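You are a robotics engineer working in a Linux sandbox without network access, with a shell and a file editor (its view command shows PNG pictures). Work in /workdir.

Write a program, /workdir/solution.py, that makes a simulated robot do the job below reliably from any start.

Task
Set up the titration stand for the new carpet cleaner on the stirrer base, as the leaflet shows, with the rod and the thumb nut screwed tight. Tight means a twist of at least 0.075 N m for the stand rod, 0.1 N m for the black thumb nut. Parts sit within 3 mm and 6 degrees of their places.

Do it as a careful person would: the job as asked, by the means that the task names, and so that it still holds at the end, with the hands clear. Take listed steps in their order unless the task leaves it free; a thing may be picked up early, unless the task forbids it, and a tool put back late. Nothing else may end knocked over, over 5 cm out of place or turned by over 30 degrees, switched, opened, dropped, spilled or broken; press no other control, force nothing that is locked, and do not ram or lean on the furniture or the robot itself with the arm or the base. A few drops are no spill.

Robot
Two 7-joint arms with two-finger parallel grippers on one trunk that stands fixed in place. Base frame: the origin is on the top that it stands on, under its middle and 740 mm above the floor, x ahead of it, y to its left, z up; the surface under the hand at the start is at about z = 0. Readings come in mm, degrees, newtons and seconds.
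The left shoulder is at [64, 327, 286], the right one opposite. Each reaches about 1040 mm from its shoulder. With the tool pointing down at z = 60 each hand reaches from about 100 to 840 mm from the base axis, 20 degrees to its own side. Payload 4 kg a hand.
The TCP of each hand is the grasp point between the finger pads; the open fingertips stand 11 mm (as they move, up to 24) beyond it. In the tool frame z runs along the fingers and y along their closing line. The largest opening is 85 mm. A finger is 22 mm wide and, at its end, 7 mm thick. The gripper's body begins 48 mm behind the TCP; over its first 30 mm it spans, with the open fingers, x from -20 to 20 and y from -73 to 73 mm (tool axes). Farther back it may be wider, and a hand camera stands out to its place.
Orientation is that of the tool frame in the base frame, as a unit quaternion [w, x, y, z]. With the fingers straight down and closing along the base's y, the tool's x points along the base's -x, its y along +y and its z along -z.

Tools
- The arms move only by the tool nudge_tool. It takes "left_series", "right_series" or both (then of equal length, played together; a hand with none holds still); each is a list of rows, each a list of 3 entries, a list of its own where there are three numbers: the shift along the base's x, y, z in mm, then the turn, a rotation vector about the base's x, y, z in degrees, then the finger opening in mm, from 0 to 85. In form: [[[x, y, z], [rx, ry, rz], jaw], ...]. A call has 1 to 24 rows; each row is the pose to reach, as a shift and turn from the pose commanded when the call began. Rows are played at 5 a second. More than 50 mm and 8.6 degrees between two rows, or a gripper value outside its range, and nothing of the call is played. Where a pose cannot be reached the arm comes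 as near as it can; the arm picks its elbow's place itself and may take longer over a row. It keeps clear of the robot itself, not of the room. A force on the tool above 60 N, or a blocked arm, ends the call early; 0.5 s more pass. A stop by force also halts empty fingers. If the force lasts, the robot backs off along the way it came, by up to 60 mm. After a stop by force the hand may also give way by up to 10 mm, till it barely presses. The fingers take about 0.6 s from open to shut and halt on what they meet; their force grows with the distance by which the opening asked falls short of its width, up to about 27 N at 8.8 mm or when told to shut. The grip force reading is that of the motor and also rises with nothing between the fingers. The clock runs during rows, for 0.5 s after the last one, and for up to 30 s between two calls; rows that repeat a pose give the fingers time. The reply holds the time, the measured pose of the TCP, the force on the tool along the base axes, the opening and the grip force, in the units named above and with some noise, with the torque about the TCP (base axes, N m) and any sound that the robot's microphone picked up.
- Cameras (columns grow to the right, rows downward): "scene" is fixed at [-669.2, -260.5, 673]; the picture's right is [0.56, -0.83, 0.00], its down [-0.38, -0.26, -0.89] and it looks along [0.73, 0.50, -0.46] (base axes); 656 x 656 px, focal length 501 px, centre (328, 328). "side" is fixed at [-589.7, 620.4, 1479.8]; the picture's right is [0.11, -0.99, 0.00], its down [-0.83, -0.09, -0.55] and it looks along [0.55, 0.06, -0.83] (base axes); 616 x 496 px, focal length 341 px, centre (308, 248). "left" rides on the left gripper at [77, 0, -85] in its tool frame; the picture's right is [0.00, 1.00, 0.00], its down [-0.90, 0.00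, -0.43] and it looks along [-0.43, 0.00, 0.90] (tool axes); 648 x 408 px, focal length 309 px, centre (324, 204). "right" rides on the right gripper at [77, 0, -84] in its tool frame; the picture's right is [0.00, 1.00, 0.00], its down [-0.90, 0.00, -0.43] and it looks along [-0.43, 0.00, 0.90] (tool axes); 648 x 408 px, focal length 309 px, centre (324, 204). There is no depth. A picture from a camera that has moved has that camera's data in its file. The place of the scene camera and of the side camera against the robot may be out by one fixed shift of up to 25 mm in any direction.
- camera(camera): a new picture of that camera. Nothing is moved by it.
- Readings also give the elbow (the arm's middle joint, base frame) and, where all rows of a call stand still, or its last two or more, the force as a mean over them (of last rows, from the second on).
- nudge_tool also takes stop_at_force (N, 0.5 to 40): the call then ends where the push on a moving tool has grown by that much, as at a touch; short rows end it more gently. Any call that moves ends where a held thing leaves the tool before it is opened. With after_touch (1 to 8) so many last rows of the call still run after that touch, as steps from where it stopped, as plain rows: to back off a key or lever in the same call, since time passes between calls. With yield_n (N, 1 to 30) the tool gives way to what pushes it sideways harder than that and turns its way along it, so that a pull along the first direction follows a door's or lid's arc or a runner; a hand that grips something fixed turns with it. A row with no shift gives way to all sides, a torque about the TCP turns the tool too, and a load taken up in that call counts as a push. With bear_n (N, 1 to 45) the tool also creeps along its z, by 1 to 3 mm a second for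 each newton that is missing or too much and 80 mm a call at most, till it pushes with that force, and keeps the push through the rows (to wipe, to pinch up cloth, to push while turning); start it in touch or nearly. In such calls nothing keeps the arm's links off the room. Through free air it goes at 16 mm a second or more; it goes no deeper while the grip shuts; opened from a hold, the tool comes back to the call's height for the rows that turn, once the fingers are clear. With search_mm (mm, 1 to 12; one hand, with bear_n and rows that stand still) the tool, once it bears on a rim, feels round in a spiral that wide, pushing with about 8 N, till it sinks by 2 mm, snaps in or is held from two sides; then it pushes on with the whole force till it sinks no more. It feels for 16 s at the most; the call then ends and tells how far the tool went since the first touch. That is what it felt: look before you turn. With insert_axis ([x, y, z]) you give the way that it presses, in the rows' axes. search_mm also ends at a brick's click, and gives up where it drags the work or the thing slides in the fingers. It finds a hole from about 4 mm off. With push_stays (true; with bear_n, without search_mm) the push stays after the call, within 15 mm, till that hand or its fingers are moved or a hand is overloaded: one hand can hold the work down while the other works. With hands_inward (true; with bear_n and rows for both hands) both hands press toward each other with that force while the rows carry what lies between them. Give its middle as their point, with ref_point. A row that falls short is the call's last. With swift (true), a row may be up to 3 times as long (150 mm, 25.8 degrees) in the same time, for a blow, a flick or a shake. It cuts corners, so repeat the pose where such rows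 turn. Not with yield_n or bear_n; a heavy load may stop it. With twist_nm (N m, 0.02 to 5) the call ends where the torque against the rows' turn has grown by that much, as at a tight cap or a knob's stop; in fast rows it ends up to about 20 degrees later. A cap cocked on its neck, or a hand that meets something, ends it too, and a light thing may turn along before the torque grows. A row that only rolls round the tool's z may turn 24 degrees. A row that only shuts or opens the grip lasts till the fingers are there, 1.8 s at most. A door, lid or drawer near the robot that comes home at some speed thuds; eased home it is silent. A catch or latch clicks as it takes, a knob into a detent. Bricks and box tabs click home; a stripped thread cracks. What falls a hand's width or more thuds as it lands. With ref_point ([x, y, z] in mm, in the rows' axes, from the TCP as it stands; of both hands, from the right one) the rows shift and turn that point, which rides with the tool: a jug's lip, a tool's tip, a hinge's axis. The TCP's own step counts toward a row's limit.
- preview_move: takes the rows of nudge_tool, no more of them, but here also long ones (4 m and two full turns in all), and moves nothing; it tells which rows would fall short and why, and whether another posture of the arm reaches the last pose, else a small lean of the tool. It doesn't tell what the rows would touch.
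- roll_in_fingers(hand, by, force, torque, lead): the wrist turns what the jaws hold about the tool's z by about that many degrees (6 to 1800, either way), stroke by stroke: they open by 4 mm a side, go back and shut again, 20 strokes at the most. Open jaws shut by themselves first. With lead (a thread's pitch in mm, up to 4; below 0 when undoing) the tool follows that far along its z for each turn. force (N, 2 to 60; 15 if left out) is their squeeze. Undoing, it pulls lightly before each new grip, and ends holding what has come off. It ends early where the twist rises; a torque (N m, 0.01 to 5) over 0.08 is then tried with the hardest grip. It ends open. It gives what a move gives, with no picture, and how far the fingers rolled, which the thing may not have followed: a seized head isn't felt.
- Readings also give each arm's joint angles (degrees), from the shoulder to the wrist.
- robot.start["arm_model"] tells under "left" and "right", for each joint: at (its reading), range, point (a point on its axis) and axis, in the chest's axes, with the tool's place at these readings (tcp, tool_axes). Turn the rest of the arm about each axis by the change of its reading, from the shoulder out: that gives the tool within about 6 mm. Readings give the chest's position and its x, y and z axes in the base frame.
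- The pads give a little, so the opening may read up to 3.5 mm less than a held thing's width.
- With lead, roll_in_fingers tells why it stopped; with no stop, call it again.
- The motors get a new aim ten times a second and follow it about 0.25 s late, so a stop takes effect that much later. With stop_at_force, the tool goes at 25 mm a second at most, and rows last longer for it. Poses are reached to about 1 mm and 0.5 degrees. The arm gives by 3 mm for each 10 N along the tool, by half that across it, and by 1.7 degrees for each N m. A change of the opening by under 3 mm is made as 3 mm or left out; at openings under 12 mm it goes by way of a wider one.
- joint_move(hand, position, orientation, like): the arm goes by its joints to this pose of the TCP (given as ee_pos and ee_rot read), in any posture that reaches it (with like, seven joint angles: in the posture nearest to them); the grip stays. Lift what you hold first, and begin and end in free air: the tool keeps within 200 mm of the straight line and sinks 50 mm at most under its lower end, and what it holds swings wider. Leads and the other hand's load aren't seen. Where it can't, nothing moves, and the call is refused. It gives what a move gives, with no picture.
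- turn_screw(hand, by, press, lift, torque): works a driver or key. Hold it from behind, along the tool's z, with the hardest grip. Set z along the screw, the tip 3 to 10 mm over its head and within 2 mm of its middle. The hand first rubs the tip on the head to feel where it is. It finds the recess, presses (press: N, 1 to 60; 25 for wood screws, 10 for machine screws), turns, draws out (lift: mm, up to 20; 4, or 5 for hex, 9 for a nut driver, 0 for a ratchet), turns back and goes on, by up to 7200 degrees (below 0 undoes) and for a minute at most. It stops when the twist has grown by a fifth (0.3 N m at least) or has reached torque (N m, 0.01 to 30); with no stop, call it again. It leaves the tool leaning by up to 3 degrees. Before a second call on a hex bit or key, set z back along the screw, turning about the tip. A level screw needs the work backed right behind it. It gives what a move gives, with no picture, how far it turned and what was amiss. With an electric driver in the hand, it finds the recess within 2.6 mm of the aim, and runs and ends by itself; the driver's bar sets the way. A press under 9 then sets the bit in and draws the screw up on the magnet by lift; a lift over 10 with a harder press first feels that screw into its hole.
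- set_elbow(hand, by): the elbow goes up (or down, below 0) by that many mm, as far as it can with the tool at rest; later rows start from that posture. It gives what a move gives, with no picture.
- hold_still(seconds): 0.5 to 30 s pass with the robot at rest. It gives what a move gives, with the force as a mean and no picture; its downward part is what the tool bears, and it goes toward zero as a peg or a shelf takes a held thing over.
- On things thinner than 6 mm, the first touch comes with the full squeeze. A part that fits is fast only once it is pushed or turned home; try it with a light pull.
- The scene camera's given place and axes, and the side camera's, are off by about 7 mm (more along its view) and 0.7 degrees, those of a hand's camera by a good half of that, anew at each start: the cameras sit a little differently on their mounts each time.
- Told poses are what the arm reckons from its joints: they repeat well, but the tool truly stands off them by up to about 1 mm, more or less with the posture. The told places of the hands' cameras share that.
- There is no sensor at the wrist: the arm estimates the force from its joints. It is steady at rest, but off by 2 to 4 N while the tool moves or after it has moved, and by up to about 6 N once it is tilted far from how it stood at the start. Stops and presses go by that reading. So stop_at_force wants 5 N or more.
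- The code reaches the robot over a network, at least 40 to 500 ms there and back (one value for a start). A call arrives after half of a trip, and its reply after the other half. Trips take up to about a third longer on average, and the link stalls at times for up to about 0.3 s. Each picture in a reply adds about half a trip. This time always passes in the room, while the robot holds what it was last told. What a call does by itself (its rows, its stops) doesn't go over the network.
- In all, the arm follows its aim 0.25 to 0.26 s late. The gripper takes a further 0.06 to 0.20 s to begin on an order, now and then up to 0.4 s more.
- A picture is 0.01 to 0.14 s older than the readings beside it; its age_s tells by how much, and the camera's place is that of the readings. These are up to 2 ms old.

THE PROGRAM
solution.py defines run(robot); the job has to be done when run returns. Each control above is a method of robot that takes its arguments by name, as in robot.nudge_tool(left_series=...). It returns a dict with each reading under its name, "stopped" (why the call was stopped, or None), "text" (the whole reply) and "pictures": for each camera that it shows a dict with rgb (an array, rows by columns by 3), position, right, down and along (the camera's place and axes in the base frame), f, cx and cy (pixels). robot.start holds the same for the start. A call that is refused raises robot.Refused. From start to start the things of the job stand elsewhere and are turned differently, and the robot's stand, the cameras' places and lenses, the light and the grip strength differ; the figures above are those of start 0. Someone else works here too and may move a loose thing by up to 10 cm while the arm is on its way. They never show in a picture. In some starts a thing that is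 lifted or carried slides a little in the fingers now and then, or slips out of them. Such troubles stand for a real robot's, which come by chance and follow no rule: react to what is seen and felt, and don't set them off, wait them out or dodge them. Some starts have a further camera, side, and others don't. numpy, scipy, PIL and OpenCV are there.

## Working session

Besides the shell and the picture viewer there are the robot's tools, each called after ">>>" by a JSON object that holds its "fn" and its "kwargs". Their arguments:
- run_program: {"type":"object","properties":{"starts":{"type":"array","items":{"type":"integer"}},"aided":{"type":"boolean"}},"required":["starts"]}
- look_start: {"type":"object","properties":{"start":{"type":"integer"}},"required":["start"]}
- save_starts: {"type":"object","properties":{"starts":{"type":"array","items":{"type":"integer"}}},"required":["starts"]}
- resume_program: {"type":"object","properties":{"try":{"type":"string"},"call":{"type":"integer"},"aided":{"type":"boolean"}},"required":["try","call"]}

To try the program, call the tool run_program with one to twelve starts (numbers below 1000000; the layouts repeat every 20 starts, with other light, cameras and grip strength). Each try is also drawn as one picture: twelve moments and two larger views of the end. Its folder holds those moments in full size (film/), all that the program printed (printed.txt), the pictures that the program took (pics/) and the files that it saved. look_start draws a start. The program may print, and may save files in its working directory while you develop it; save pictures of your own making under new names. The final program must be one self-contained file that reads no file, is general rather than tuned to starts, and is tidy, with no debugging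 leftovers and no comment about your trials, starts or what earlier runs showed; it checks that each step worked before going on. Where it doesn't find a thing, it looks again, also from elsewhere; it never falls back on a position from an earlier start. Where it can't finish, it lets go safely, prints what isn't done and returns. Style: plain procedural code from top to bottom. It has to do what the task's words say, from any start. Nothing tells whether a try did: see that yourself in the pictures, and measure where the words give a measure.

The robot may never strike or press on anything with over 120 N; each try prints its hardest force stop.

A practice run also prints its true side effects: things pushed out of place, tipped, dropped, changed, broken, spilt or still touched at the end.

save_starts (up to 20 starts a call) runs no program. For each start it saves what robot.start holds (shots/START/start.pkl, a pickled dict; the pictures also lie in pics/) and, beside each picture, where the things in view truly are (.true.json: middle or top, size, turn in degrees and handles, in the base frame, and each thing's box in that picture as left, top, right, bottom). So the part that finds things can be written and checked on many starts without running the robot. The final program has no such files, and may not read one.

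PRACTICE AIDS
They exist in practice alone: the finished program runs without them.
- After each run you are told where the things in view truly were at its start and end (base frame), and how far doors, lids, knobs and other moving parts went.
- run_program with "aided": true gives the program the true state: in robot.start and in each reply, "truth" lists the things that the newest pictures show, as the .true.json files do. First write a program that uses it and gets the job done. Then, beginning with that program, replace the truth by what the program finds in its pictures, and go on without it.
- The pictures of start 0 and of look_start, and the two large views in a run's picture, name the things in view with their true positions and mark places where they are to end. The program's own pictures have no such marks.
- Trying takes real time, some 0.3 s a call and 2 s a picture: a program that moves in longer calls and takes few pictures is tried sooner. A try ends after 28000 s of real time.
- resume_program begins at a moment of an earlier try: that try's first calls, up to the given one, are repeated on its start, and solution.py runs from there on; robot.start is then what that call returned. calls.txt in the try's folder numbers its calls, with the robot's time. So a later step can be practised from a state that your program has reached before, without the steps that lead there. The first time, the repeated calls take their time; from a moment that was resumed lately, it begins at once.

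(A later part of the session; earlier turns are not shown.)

>>> {"fn": "run_program", "kwargs": {"starts": [22,24,25,26,27,28,29,30,32,33,34,39], "aided": true}}

```text
start 22: the program ran to its end; ended at 1607 s after 669 calls; force stops 0; side effects: none; picture: runs/028_start22/film.png
truly, at the start (base frame, mm): titration beaker middle [365.0, 334.0, 41.0], turned 12.0 degrees; long red spacer middle [151.0, 350.0, 41.0], turned -112.0 degrees; short black spacer middle [487.0, 271.0, 25.0], turned 32.0 degrees; electrode head middle [143.0, 167.0, 10.0], turned 117.0 degrees; plug-head pH electrode middle [355.0, -395.0, 77.0], turned -90.0 degrees; temperature probe middle [355.0, -445.0, 78.0], turned -90.0 degrees; short burette middle [359.0, -295.0, 140.0], turned -90.0 degrees; burette arm middle [442.0, 61.0, 6.0], turned -159.0 degrees; burette funnel middle [355.0, -345.0, 98.0], turned -90.0 degrees; green cleaner vial middle [373.0, 264.0, 33.0], turned 178.0 degrees; yellow cleaner vial middle [355.0, 405.0, 33.0], turned 38.0 degrees; stand rod middle [355.0, -245.0, 98.0], turned -90.0 degrees; black thumb nut middle [220.0, -259.0, 10.0], turned 174.0 degrees; leaflet middle [616.0, 75.0, 133.0], turned -90.0 degrees; titration stirrer base middle [308.0, -95.0, 75.0], turned -90.0 degrees; tissue box middle [615.0, -635.0, 85.0], turned -78.0 degrees
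truly, at the end (base frame, mm): titration beaker middle [295.0, -95.0, 86.0], turned -91.0 degrees; large stir bar middle [296.0, -97.0, 53.0], turned -91.0 degrees; long red spacer middle [386.0, -94.0, 86.0], turned -173.0 degrees; short black spacer middle [385.0, -94.0, 171.0], turned -59.0 degrees; electrode head middle [333.0, -96.0, 136.0], turned -89.0 degrees; plug-head pH electrode middle [286.0, -82.0, 129.0], turned 75.0 degrees; temperature probe middle [286.0, -113.0, 130.0], turned 2.0 degrees; short burette middle [318.0, -96.0, 192.0], turned -88.0 degrees; burette arm middle [350.0, -95.0, 201.0], turned 91.0 degrees; burette funnel middle [313.0, -96.0, 278.0], turned -59.0 degrees; green cleaner vial middle [252.0, -36.0, 78.0], turned -92.0 degrees; yellow cleaner vial middle [252.0, -152.0, 78.0], turned -85.0 degrees; black thumb nut middle [385.0, -95.0, 217.0], turned -161.0 degrees
truly, parts that move: light switch rocker turns from -7 (shut) to 7 (open) degrees: 7 at the start, 7 to 7 on the way, 7 at the end
long red spacer: the long red spacer is not where it was
The titration stand is set up.

start 24: the program ran to its end; ended at 1314 s after 590 calls; force stops 0; side effects: none; picture: runs/028_start24/film.png
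truly, at the start (base frame, mm): titration beaker middle [516.0, 359.0, 41.0], turned -72.0 degrees; large stir bar middle [283.0, 248.0, 4.0], turned -7.0 degrees; long red spacer middle [112.0, 239.0, 41.0], turned 73.0 degrees; short black spacer middle [402.0, 505.0, 25.0], turned 59.0 degrees; electrode head middle [476.0, 164.0, 10.0], turned -50.0 degrees; plug-head pH electrode middle [42.0, -177.0, 77.0], turned -135.0 degrees; temperature probe middle [7.0, -212.0, 78.0], turned -135.0 degrees; short burette middle [116.0, -109.0, 140.0], turned -135.0 degrees; burette arm middle [231.0, 402.0, 6.0], turned 21.0 degrees; burette funnel middle [78.0, -141.0, 98.0], turned -135.0 degrees; green cleaner vial middle [464.0, 410.0, 33.0], turned 59.0 degrees; yellow cleaner vial middle [311.0, 190.0, 33.0], turned -48.0 degrees; stand rod middle [148.0, -71.0, 98.0], turned -135.0 degrees; black thumb nut middle [355.0, -13.0, 10.0], turned 61.0 degrees; leaflet middle [559.0, -29.0, 133.0], turned -135.0 degrees; titration stirrer base middle [222.0, 68.0, 75.0], turned -135.0 degrees
truly, at the end (base frame, mm): titration beaker middle [212.0, 77.0, 86.0], turned -136.0 degrees; large stir bar middle [214.0, 77.0, 53.0], turned 45.0 degrees; long red spacer middle [276.0, 13.0, 86.0], turned 119.0 degrees; short black spacer middle [276.0, 13.0, 171.0], turned -34.0 degrees; electrode head middle [240.0, 51.0, 136.0], turned -135.0 degrees; plug-head pH electrode middle [216.0, 94.0, 129.0], turned -149.0 degrees; temperature probe middle [196.0, 74.0, 130.0], turned -135.0 degrees; short burette middle [228.0, 62.0, 192.0], turned -136.0 degrees; burette arm middle [251.0, 39.0, 201.0], turned 45.0 degrees; burette funnel middle [225.0, 65.0, 278.0],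 turned -105.0 degrees; green cleaner vial middle [223.0, 149.0, 78.0], turned -133.0 degrees; yellow cleaner vial middle [141.0, 66.0, 78.0], turned -132.0 degrees; stand rod middle [276.0, 14.0, 137.0], turned -83.0 degrees; black thumb nut middle [276.0, 14.0, 217.0], turned 58.0 degrees
truly, parts that move: light switch rocker turns from -7 (shut) to 7 (open) degrees: 7 at the start, 7 to 7 on the way, 7 at the end
The titration stand is set up.

start 25: the program ran to its end; ended at 1360 s after 629 calls; force stops 0; side effects: none; picture: runs/028_start25/film.png
truly, at the start (base frame, mm): titration beaker middle [458.0, 469.0, 41.0], turned -128.0 degrees; large stir bar middle [627.0, 311.0, 4.0], turned 52.0 degrees; long red spacer middle [521.0, 170.0, 41.0], turned 73.0 degrees; short black spacer middle [437.0, 574.0, 25.0], turned 67.0 degrees; electrode head middle [664.0, 469.0, 10.0], turned 159.0 degrees; plug-head pH electrode middle [184.0, -35.0, 77.0], turned -135.0 degrees; temperature probe middle [148.0, -71.0, 78.0], turned -135.0 degrees; short burette middle [258.0, 32.0, 140.0], turned -135.0 degrees; burette arm middle [370.0, 18.0, 6.0], turned -146.0 degrees; burette funnel middle [219.0, 0.0, 98.0], turned -135.0 degrees; green cleaner vial middle [252.0, 428.0, 33.0], turned 156.0 degrees; yellow cleaner vial middle [563.0, 356.0, 33.0], turned -151.0 degrees; stand rod middle [290.0, 71.0, 98.0], turned -135.0 degrees; black thumb nut middle [205.0, 247.0, 10.0], turned 176.0 degrees; titration stirrer base middle [363.0, 210.0, 75.0], turned -135.0 degrees; leaflet middle [701.0, 113.0, 133.0], turned -135.0 degrees
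truly, at the end (base frame, mm): titration beaker middle [354.0, 219.0, 86.0], turned -134.0 degrees; large stir bar middle [355.0, 219.0, 53.0], turned 45.0 degrees; long red spacer middle [418.0, 156.0, 86.0], turned 12.0 degrees; short black spacer middle [418.0, 155.0, 171.0], turned 6.0 degrees; electrode head middle [380.0, 191.0, 136.0], turned -134.0 degrees; plug-head pH electrode middle [357.0, 233.0, 129.0], turned 30.0 degrees; temperature probe middle [335.0, 213.0, 130.0], turned -60.0 degrees; short burette middle [369.0, 202.0, 192.0], turned -135.0 degrees; burette arm middle [391.0, 181.0, 201.0], turned -134.0 degrees; burette funnel middle [365.0, 205.0, 278.0], turned -104.0 degrees; green cleaner vial middle [364.0, 290.0, 78.0], turned -139.0 degrees; yellow cleaner vial middle [281.0, 208.0, 78.0], turned -136.0 degrees; stand rod middle [417.0, 155.0, 137.0], turned -60.0 degrees; black thumb nut middle [417.0, 155.0, 217.0], turned -1.0 degrees; tissue box middle [198.0, -389.0, 85.0], turned -123.0 degrees
truly, parts that move: light switch rocker turns from -7 (shut) to 7 (open) degrees: 7 at the start, 7 to 7 on the way, 7 at the end
The titration stand is set up.

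start 26: the program ran to its end; ended at 1576 s after 675 calls; force stops 0; side effects: none; picture: runs/028_start26/film.png
truly, at the start (base frame, mm): titration beaker middle [348.0, 436.0, 41.0], turned 48.0 degrees; large stir bar middle [582.0, 453.0, 4.0], turned -70.0 degrees; long red spacer middle [484.0, 510.0, 41.0], turned -90.0 degrees; short black spacer middle [668.0, 640.0, 25.0], turned 72.0 degrees; electrode head middle [580.0, 329.0, 10.0], turned 58.0 degrees; plug-head pH electrode middle [184.0, -35.0, 77.0], turned -135.0 degrees; temperature probe middle [148.0, -71.0, 78.0], turned -135.0 degrees; short burette middle [258.0, 32.0, 140.0], turned -135.0 degrees; burette arm middle [484.0, 278.0, 6.0], turned -116.0 degrees; burette funnel middle [219.0, 0.0, 98.0], turned -135.0 degrees; green cleaner vial middle [689.0, 347.0, 33.0], turned 78.0 degrees; yellow cleaner vial middle [710.0, 503.0, 33.0], turned -37.0 degrees; stand rod middle [290.0, 71.0, 98.0], turned -135.0 degrees; black thumb nut middle [493.0, 116.0, 10.0], turned 6.0 degrees; titration stirrer base middle [363.0, 210.0, 75.0], turned -135.0 degrees; leaflet middle [701.0, 113.0, 133.0], turned -135.0 degrees
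truly, at the end (base frame, mm): titration beaker middle [355.0, 220.0, 86.0], turned -136.0 degrees; large stir bar middle [355.0, 218.0, 53.0], turned 46.0 degrees; long red spacer middle [417.0, 156.0, 86.0], turned -149.0 degrees; short black spacer middle [418.0, 156.0, 171.0], turned 12.0 degrees; electrode head middle [382.0, 192.0, 136.0], turned -135.0 degrees; plug-head pH electrode middle [359.0, 235.0, 129.0], turned 31.0 degrees; temperature probe middle [338.0, 215.0, 130.0], turned -93.0 degrees; short burette middle [369.0, 202.0, 192.0], turned -149.0 degrees; burette arm middle [392.0, 181.0, 201.0], turned -135.0 degrees; burette funnel middle [368.0, 206.0, 278.0], turned -90.0 degrees; green cleaner vial middle [364.0, 291.0, 78.0], turned -133.0 degrees; yellow cleaner vial middle [283.0, 208.0, 78.0], turned -134.0 degrees; stand rod middle [417.0, 155.0, 137.0], turned -52.0 degrees; black thumb nut middle [417.0, 155.0, 217.0], turned -88.0 degrees; tissue box middle [198.0, -389.0, 85.0], turned -123.0 degrees
truly, parts that move: light switch rocker turns from -7 (shut) to 7 (open) degrees: 7 at the start, 7 to 7 on the way, 7 at the end
beaker: the beaker is not where it was
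The titration stand is set up.

start 27: the program ran to its end; ended at 1377 s after 617 calls; force stops 0; side effects: none; picture: runs/028_start27/film.png
truly, at the start (base frame, mm): titration beaker middle [795.0, 418.0, 41.0], turned -164.0 degrees; long red spacer middle [562.0, 180.0, 41.0], turned -38.0 degrees; short black spacer middle [708.0, 388.0, 25.0], turned -166.0 degrees; electrode head middle [532.0, 317.0, 10.0], turned -179.0 degrees; plug-head pH electrode middle [184.0, -35.0, 77.0], turned -135.0 degrees; temperature probe middle [149.0, -71.0, 78.0], turned -135.0 degrees; short burette middle [258.0, 32.0, 140.0], turned -135.0 degrees; burette arm middle [378.0, 428.0, 6.0], turned 57.0 degrees; burette funnel middle [219.0, 0.0, 98.0], turned -135.0 degrees; green cleaner vial middle [622.0, 395.0, 33.0], turned 44.0 degrees; yellow cleaner vial middle [611.0, 462.0, 33.0], turned -119.0 degrees; stand rod middle [290.0, 71.0, 98.0], turned -135.0 degrees; black thumb nut middle [381.0, 33.0, 10.0], turned -86.0 degrees; titration stirrer base middle [363.0, 210.0, 75.0], turned -135.0 degrees; leaflet middle [700.0, 113.0, 133.0], turned -135.0 degrees
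truly, at the end (base frame, mm): titration beaker middle [354.0, 219.0, 86.0], turned -136.0 degrees; large stir bar middle [355.0, 221.0, 53.0], turned 45.0 degrees; long red spacer middle [418.0, 155.0, 86.0], turned -23.0 degrees; short black spacer middle [418.0, 156.0, 171.0], turned 165.0 degrees; electrode head middle [382.0, 192.0, 136.0], turned -136.0 degrees; plug-head pH electrode middle [360.0, 237.0, 129.0], turned 30.0 degrees; temperature probe middle [338.0, 216.0, 130.0], turned -73.0 degrees; short burette middle [371.0, 204.0, 192.0], turned -136.0 degrees; burette arm middle [393.0, 181.0, 201.0], turned 44.0 degrees; burette funnel middle [368.0, 207.0, 278.0], turned -91.0 degrees; green cleaner vial middle [364.0, 292.0, 78.0], turned -133.0 degrees; yellow cleaner vial middle [282.0, 208.0, 78.0], turned -134.0 degrees; stand rod middle [417.0, 156.0, 137.0], turned -61.0 degrees; black thumb nut middle [417.0, 156.0, 217.0], turned -115.0 degrees; tissue box middle [198.0, -389.0, 85.0], turned -123.0 degrees
truly, parts that move: light switch rocker turns from -7 (shut) to 7 (open) degrees: 7 at the start, 7 to 7 on the way, 7 at the end
burette arm: the burette arm is not where it was
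The titration stand is set up.

start 28: the program ran to its end; ended at 3104 s after 1324 calls; force stops 0; side effects: none; picture: runs/028_start28/film.png
truly, at the start (base frame, mm): titration beaker middle [343.0, 226.0, 41.0], turned -93.0 degrees; long red spacer middle [401.0, 353.0, 41.0], turned 13.0 degrees; short black spacer middle [195.0, 235.0, 25.0], turned -173.0 degrees; electrode head middle [494.0, 176.0, 10.0], turned -159.0 degrees; plug-head pH electrode middle [42.0, -177.0, 77.0], turned -135.0 degrees; temperature probe middle [7.0, -212.0, 78.0], turned -135.0 degrees; short burette middle [116.0, -109.0, 140.0], turned -135.0 degrees; burette arm middle [420.0, 471.0, 6.0], turned -111.0 degrees; burette funnel middle [78.0, -141.0, 98.0], turned -135.0 degrees; green cleaner vial middle [597.0, 200.0, 33.0], turned -1.0 degrees; yellow cleaner vial middle [673.0, 278.0, 33.0], turned 119.0 degrees; stand rod middle [148.0, -71.0, 98.0], turned -135.0 degrees; black thumb nut middle [374.0, 18.0, 10.0], turned 152.0 degrees; leaflet middle [545.0, -42.0, 133.0], turned -136.0 degrees; titration stirrer base middle [222.0, 68.0, 75.0], turned -135.0 degrees
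truly, at the end (base frame, mm): titration beaker middle [212.0, 78.0, 86.0], turned -134.0 degrees; large stir bar middle [108.0, 3.0, 4.0], turned 48.0 degrees; long red spacer middle [276.0, 13.0, 86.0], turned 52.0 degrees; short black spacer middle [195.0, 235.0, 25.0], turned -173.0 degrees; electrode head middle [494.0, 176.0, 10.0], turned -159.0 degrees; plug-head pH electrode middle [42.0, -177.0, 77.0], turned -135.0 degrees; temperature probe middle [7.0, -212.0, 78.0], turned -135.0 degrees; short burette middle [116.0, -109.0, 140.0], turned -135.0 degrees; burette arm middle [420.0, 471.0, 6.0], turned -111.0 degrees; burette funnel middle [78.0, -141.0, 98.0], turned -135.0 degrees; green cleaner vial middle [597.0, 200.0, 33.0], turned -1.0 degrees; yellow cleaner vial middle [673.0, 278.0, 33.0], turned 119.0 degrees; stand rod middle [276.0, 14.0, 137.0], turned -90.0 degrees; black thumb nut middle [374.0, 18.0, 10.0], turned 152.0 degrees; leaflet middle [545.0, -42.0, 133.0], turned -136.0 degrees
truly, parts that move: light switch rocker turns from -7 (shut) to 7 (open) degrees: 7 at the start, 7 to 7 on the way, 7 at the end
beaker: the beaker is not where it was
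beaker: not found: beaker
beaker: not found: beaker
beaker: not found: beaker
beaker: not found: beaker
beaker: not found: beaker
beaker: not found: beaker
beaker: not found: beaker
beaker: not found: beaker
beaker: not found: beaker
Stopped: the beaker could not be set up.
Not done: beaker, stir bar, electrode head, temperature probe, pH electrode, short black spacer, burette, burette arm, thumb nut, funnel, yellow vial, green vial.

start 29: the program ran to its end; ended at 1420 s after 645 calls; force stops 0; side effects: none; picture: runs/028_start29/film.png
truly, at the start (base frame, mm): titration beaker middle [430.0, 585.0, 41.0], turned -162.0 degrees; large stir bar middle [479.0, 27.0, 4.0], turned 169.0 degrees; long red spacer middle [669.0, 458.0, 41.0], turned -42.0 degrees; short black spacer middle [491.0, 350.0, 25.0], turned -52.0 degrees; electrode head middle [561.0, 279.0, 10.0], turned -130.0 degrees; plug-head pH electrode middle [184.0, -35.0, 77.0], turned -135.0 degrees; temperature probe middle [148.0, -71.0, 78.0], turned -135.0 degrees; short burette middle [258.0, 32.0, 140.0], turned -135.0 degrees; burette arm middle [305.0, 405.0, 6.0], turned 11.0 degrees; burette funnel middle [219.0, 0.0, 98.0], turned -135.0 degrees; green cleaner vial middle [501.0, 417.0, 33.0], turned -139.0 degrees; yellow cleaner vial middle [650.0, 306.0, 33.0], turned -56.0 degrees; stand rod middle [290.0, 71.0, 98.0], turned -135.0 degrees; black thumb nut middle [160.0, 140.0, 10.0], turned -119.0 degrees; titration stirrer base middle [363.0, 210.0, 75.0], turned -135.0 degrees; leaflet middle [753.0, 170.0, 133.0], turned -134.0 degrees
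truly, at the end (base frame, mm): titration beaker middle [354.0, 219.0, 86.0], turned -134.0 degrees; large stir bar middle [354.0, 219.0, 53.0], turned 42.0 degrees; long red spacer middle [417.0, 156.0, 86.0], turned -117.0 degrees; short black spacer middle [417.0, 156.0, 171.0], turned -156.0 degrees; electrode head middle [381.0, 192.0, 136.0], turned -135.0 degrees; plug-head pH electrode middle [359.0, 235.0, 129.0], turned 30.0 degrees; temperature probe middle [338.0, 214.0, 130.0], turned -76.0 degrees; short burette middle [369.0, 203.0, 192.0], turned -136.0 degrees; burette arm middle [392.0, 181.0, 201.0], turned -136.0 degrees; burette funnel middle [367.0, 206.0, 278.0], turned -90.0 degrees; green cleaner vial middle [364.0, 290.0, 78.0], turned -136.0 degrees; yellow cleaner vial middle [282.0, 209.0, 78.0], turned -133.0 degrees; stand rod middle [417.0, 156.0, 137.0], turned -60.0 degrees; black thumb nut middle [417.0, 156.0, 217.0], turned -121.0 degrees; tissue box middle [198.0, -389.0, 85.0], turned -123.0 degrees
The titration stand is set up.

start 30: the program ran to its end; ended at 1705 s after 710 calls; force stops 0; side effects: none; picture: runs/028_start30/film.png
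truly, at the start (base frame, mm): titration beaker middle [380.0, 256.0, 41.0], turned 88.0 degrees; long red spacer middle [346.0, 346.0, 41.0], turned 26.0 degrees; short black spacer middle [112.0, 228.0, 25.0], turned 175.0 degrees; electrode head middle [388.0, 81.0, 10.0], turned -113.0 degrees; plug-head pH electrode middle [355.0, -395.0, 77.0], turned -90.0 degrees; temperature probe middle [355.0, -445.0, 78.0], turned -90.0 degrees; short burette middle [359.0, -295.0, 140.0], turned -90.0 degrees; burette arm middle [138.0, 146.0, 6.0], turned 156.0 degrees; burette funnel middle [355.0, -345.0, 98.0], turned -90.0 degrees; green cleaner vial middle [311.0, 236.0, 33.0], turned -60.0 degrees; yellow cleaner vial middle [168.0, 415.0, 33.0], turned -21.0 degrees; stand rod middle [355.0, -245.0, 98.0], turned -90.0 degrees; black thumb nut middle [508.0, -201.0, 10.0], turned -145.0 degrees; leaflet middle [615.0, 78.0, 133.0], turned -89.0 degrees; titration stirrer base middle [308.0, -95.0, 75.0], turned -90.0 degrees; tissue box middle [615.0, -635.0, 85.0], turned -78.0 degrees
truly, at the end (base frame, mm): titration beaker middle [296.0, -96.0, 86.0], turned -88.0 degrees; long red spacer middle [386.0, -95.0, 86.0], turned -93.0 degrees; short black spacer middle [386.0, -95.0, 171.0], turned -171.0 degrees; electrode head middle [334.0, -95.0, 136.0], turned -90.0 degrees; plug-head pH electrode middle [288.0, -82.0, 129.0], turned 77.0 degrees; temperature probe middle [286.0, -111.0, 130.0], turned 0.0 degrees; short burette middle [318.0, -94.0, 192.0], turned -90.0 degrees; burette arm middle [349.0, -96.0, 201.0], turned 90.0 degrees; burette funnel middle [313.0, -94.0, 278.0], turned -45.0 degrees; green cleaner vial middle [252.0, -36.0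, 78.0], turned -90.0 degrees; stand rod middle [385.0, -95.0, 137.0], turned -118.0 degrees; black thumb nut middle [385.0, -95.0, 217.0], turned 160.0 degrees
beaker: the beaker is not where it was
beaker: the beaker is not where it was
The titration stand is set up.

start 32: the program ran to its end; ended at 1578 s after 626 calls; force stops 0; side effects: none; picture: runs/028_start32/film.png
truly, at the start (base frame, mm): titration beaker middle [583.0, 451.0, 41.0], turned 88.0 degrees; large stir bar middle [214.0, 183.0, 4.0], turned 158.0 degrees; long red spacer middle [535.0, 260.0, 41.0], turned 88.0 degrees; short black spacer middle [503.0, 522.0, 25.0], turned -96.0 degrees; electrode head middle [443.0, 394.0, 10.0], turned 144.0 degrees; plug-head pH electrode middle [184.0, -35.0, 77.0], turned -135.0 degrees; short burette middle [258.0, 32.0, 140.0], turned -135.0 degrees; burette arm middle [385.0, -12.0, 6.0], turned 64.0 degrees; burette funnel middle [219.0, 0.0, 98.0], turned -135.0 degrees; green cleaner vial middle [750.0, 396.0, 33.0], turned -120.0 degrees; yellow cleaner vial middle [772.0, 545.0, 33.0], turned -153.0 degrees; stand rod middle [290.0, 71.0, 98.0], turned -135.0 degrees; black thumb nut middle [187.0, 120.0, 10.0], turned 174.0 degrees; titration stirrer base middle [363.0, 210.0, 75.0], turned -135.0 degrees; leaflet middle [656.0, 114.0, 133.0], turned -139.0 degrees
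truly, at the end (base frame, mm): titration beaker middle [355.0, 220.0, 86.0], turned -134.0 degrees; large stir bar middle [354.0, 219.0, 53.0], turned 45.0 degrees; long red spacer middle [417.0, 156.0, 86.0], turned 87.0 degrees; short black spacer middle [417.0, 156.0, 171.0], turned -156.0 degrees; electrode head middle [381.0, 193.0, 136.0], turned -135.0 degrees; plug-head pH electrode middle [357.0, 237.0, 129.0], turned 30.0 degrees; temperature probe middle [336.0, 216.0, 130.0], turned -76.0 degrees; short burette middle [369.0, 205.0, 192.0], turned -135.0 degrees; burette arm middle [393.0, 182.0, 201.0], turned 45.0 degrees; burette funnel middle [366.0, 207.0, 278.0], turned -90.0 degrees; green cleaner vial middle [364.0, 290.0, 78.0], turned -132.0 degrees; yellow cleaner vial middle [282.0, 208.0, 78.0], turned -146.0 degrees; stand rod middle [417.0, 156.0, 137.0], turned -57.0 degrees; black thumb nut middle [417.0, 156.0, 217.0], turned 65.0 degrees; tissue box middle [198.0, -389.0, 85.0], turned -123.0 degrees
truly, parts that move: light switch rocker turns from -7 (shut) to 7 (open) degrees: 7 at the start, 7 to 7 on the way, 7 at the end
The titration stand is set up.

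start 33: the program ran to its end; ended at 1514 s after 691 calls; force stops 0; side effects: none; picture: runs/028_start33/film.png
truly, at the start (base frame, mm): titration beaker middle [114.0, 9.0, 41.0], turned -58.0 degrees; large stir bar middle [445.0, 242.0, 4.0], turned -62.0 degrees; long red spacer middle [512.0, 300.0, 41.0], turned 144.0 degrees; short black spacer middle [232.0, 56.0, 25.0], turned 62.0 degrees; electrode head middle [286.0, 376.0, 10.0], turned 118.0 degrees; plug-head pH electrode middle [355.0, -395.0, 77.0], turned -90.0 degrees; temperature probe middle [355.0, -445.0, 78.0], turned -90.0 degrees; short burette middle [359.0, -295.0, 140.0], turned -90.0 degrees; burette arm middle [374.0, 96.0, 6.0], turned -91.0 degrees; burette funnel middle [355.0, -345.0, 98.0], turned -90.0 degrees; green cleaner vial middle [367.0, 154.0, 33.0], turned -74.0 degrees; yellow cleaner vial middle [260.0, 154.0, 33.0], turned -83.0 degrees; stand rod middle [355.0, -245.0, 98.0], turned -90.0 degrees; black thumb nut middle [119.0, -246.0, 10.0], turned 51.0 degrees; leaflet middle [572.0, 18.0, 133.0], turned -89.0 degrees; tissue box middle [615.0, -635.0, 85.0], turned -78.0 degrees
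truly, at the end (base frame, mm): titration beaker middle [296.0, -96.0, 86.0], turned -90.0 degrees; long red spacer middle [385.0, -94.0, 86.0], turned 159.0 degrees; short black spacer middle [385.0, -96.0, 171.0], turned 16.0 degrees; electrode head middle [333.0, -96.0, 136.0], turned -90.0 degrees; plug-head pH electrode middle [286.0, -82.0, 129.0], turned 75.0 degrees; temperature probe middle [285.0, -112.0, 130.0], turned 1.0 degrees; burette arm middle [349.0, -96.0, 201.0], turned -89.0 degrees; burette funnel middle [312.0, -96.0, 278.0], turned -44.0 degrees; green cleaner vial middle [252.0, -37.0, 78.0], turned -89.0 degrees; yellow cleaner vial middle [252.0, -153.0, 78.0], turned -93.0 degrees; black thumb nut middle [385.0, -95.0, 217.0], turned 25.0 degrees
truly, parts that move: light switch rocker turns from -7 (shut) to 7 (open) degrees: 7 at the start, 7 to 7 on the way, 7 at the end
The titration stand is set up.

start 34: the program ran to its end; ended at 918 s after 339 calls; force stops 0; side effects: none; picture: runs/028_start34/film.png
truly, at the start (base frame, mm): titration beaker middle [705.0, 655.0, 41.0], turned -16.0 degrees; large stir bar middle [570.0, 455.0, 4.0], turned 162.0 degrees; long red spacer middle [252.0, 412.0, 41.0], turned 177.0 degrees; short black spacer middle [425.0, 317.0, 25.0], turned -84.0 degrees; electrode head middle [580.0, 347.0, 10.0], turned -123.0 degrees; plug-head pH electrode middle [184.0, -35.0, 77.0], turned -135.0 degrees; temperature probe middle [149.0, -71.0, 78.0], turned -135.0 degrees; short burette middle [258.0, 32.0, 140.0], turned -135.0 degrees; burette arm middle [743.0, 393.0, 6.0], turned 159.0 degrees; burette funnel middle [219.0, 0.0, 98.0], turned -135.0 degrees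; green cleaner vial middle [449.0, 479.0, 33.0], turned 25.0 degrees; yellow cleaner vial middle [548.0, 635.0, 33.0], turned -25.0 degrees; stand rod middle [290.0, 71.0, 98.0], turned -135.0 degrees; titration stirrer base middle [363.0, 210.0, 75.0], turned -135.0 degrees; leaflet middle [616.0, 108.0, 133.0], turned -137.0 degrees
truly, at the end (base frame, mm): titration beaker middle [353.0, 220.0, 86.0], turned -136.0 degrees; long red spacer middle [417.0, 155.0, 86.0], turned 147.0 degrees; short black spacer middle [425.0, 317.0, 25.0], turned -84.0 degrees; electrode head middle [381.0, 192.0, 136.0], turned -135.0 degrees; plug-head pH electrode middle [184.0, -35.0, 77.0], turned -135.0 degrees; temperature probe middle [84.0, 51.0, 7.0], turned -103.0 degrees; short burette middle [258.0, 32.0, 140.0], turned -135.0 degrees; burette arm middle [743.0, 393.0, 6.0], turned 159.0 degrees; burette funnel middle [219.0, 0.0, 98.0], turned -135.0 degrees; green cleaner vial middle [449.0, 479.0, 33.0], turned 25.0 degrees; yellow cleaner vial middle [548.0, 635.0, 33.0], turned -25.0 degrees; stand rod middle [417.0, 156.0, 137.0], turned -56.0 degrees; black thumb nut middle [153.0, 324.0, 10.0], turned 73.0 degrees; tissue box middle [198.0, -389.0, 85.0], turned -123.0 degrees
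truly, parts that move: light switch rocker turns from -7 (shut) to 7 (open) degrees: 7 at the start, 7 to 7 on the way, 7 at the end
stir bar: the left hand did not get where it was sent
temperature probe: no grip on the temperature probe was found
temperature probe: no grip on the temperature probe was found
temperature probe: no grip on the temperature probe was found
temperature probe: no grip on the temperature probe was found
temperature probe: no grip on the temperature probe was found
temperature probe: no grip on the temperature probe was found
temperature probe: no grip on the temperature probe was found
temperature probe: no grip on the temperature probe was found
temperature probe: no grip on the temperature probe was found
temperature probe: no grip on the temperature probe was found
Stopped: the temperature probe could not be set up.
Not done: temperature probe, pH electrode, short black spacer, burette, burette arm, thumb nut, funnel, yellow vial, green vial.

start 39: the program ran to its end; ended at 2145 s after 943 calls; force stops 0; side effects: none; picture: runs/028_start39/film.png
truly, at the start (base frame, mm): titration beaker middle [542.0, 649.0, 41.0], turned 154.0 degrees; large stir bar middle [318.0, 415.0, 4.0], turned -179.0 degrees; long red spacer middle [798.0, 292.0, 41.0], turned -1.0 degrees; short black spacer middle [631.0, 518.0, 25.0], turned 140.0 degrees; electrode head middle [646.0, 338.0, 10.0], turned 3.0 degrees; plug-head pH electrode middle [184.0, -35.0, 77.0], turned -135.0 degrees; temperature probe middle [149.0, -71.0, 78.0], turned -135.0 degrees; short burette middle [258.0, 32.0, 140.0], turned -135.0 degrees; burette arm middle [425.0, 382.0, 6.0], turned -55.0 degrees; burette funnel middle [219.0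, 0.0, 98.0], turned -135.0 degrees; green cleaner vial middle [836.0, 355.0, 33.0], turned 110.0 degrees; yellow cleaner vial middle [467.0, 469.0, 33.0], turned -120.0 degrees; stand rod middle [290.0, 71.0, 98.0], turned -135.0 degrees; black thumb nut middle [447.0, 74.0, 10.0], turned 132.0 degrees; titration stirrer base middle [363.0, 210.0, 75.0], turned -135.0 degrees; leaflet middle [649.0, 64.0, 133.0], turned -134.0 degrees
truly, at the end (base frame, mm): titration beaker middle [354.0, 219.0, 86.0], turned -135.0 degrees; large stir bar middle [355.0, 219.0, 53.0], turned -135.0 degrees; long red spacer middle [417.0, 155.0, 86.0], turned 0.0 degrees; short black spacer middle [418.0, 156.0, 171.0], turned 94.0 degrees; electrode head middle [381.0, 192.0, 136.0], turned -135.0 degrees; plug-head pH electrode middle [358.0, 234.0, 129.0], turned 30.0 degrees; temperature probe middle [337.0, 215.0, 130.0], turned -75.0 degrees; short burette middle [371.0, 203.0, 192.0], turned -136.0 degrees; burette arm middle [393.0, 180.0, 201.0], turned -135.0 degrees; burette funnel middle [368.0, 206.0, 278.0], turned -90.0 degrees; green cleaner vial middle [836.0, 355.0, 33.0], turned 110.0 degrees; yellow cleaner vial middle [282.0, 209.0, 78.0], turned -135.0 degrees; stand rod middle [417.0, 156.0, 137.0], turned -50.0 degrees; black thumb nut middle [417.0, 156.0, 217.0], turned 51.0 degrees; tissue box middle [198.0, -389.0, 85.0], turned -123.0 degrees
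truly, parts that move: light switch rocker turns from -7 (shut) to 7 (open) degrees: 7 at the start, 7 to 7 on the way, 7 at the end
green vial: the green vial is not where it was
green vial: the green vial was not found
green vial: the green vial was not found
green vial: the green vial was not found
green vial: the green vial was not found
green vial: the green vial was not found
green vial: the green vial was not found
green vial: the green vial was not found
green vial: the green vial was not found
green vial: the green vial was not found
Stopped: the green vial could not be set up.
Not done: green vial.
```

```bash
cd /workdir; ls; ls dev dev/src; wc -l dev/src/*; ls runs | tail -15
```

```text
__pycache__
dev
pics
runs
shots
solution.py
start0
dev:
aided_60.py
aided_70.py
aided_solution.py
build.sh
bundle.py
cal2.npy
cal2r.npy
data.py
exp_bar.py
exp_drop.py
exp_nudge.py
fake.py
fitbase.py
fitparts.py
geo.py
m.png
mini.py
off.py
pv.py
rect.py
src
src_v1
src_v2
truth.py
v1_solution.py

dev/src:
10_shapes.py
20_kit.py
30_body.py
40_move.py
50_plan.py
55_looks.py
60_sight.py
65_search.py
70_survey.py
80_job.py
82_screw.py
84_bar.py
86_run.py
90_dev.py
  136 dev/src/10_shapes.py
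   95 dev/src/20_kit.py
  123 dev/src/30_body.py
  199 dev/src/40_move.py
  117 dev/src/50_plan.py
  113 dev/src/55_looks.py
  162 dev/src/60_sight.py
  106 dev/src/65_search.py
  198 dev/src/70_survey.py
  148 dev/src/80_job.py
   49 dev/src/82_screw.py
  117 dev/src/84_bar.py
  101 dev/src/86_run.py
   25 dev/src/90_dev.py
 1689 total
027_start19
027_start3
027_start8
028_start22
028_start24
028_start25
028_start26
028_start27
028_start28
028_start29
028_start30
028_start32
028_start33
028_start34
028_start39
```

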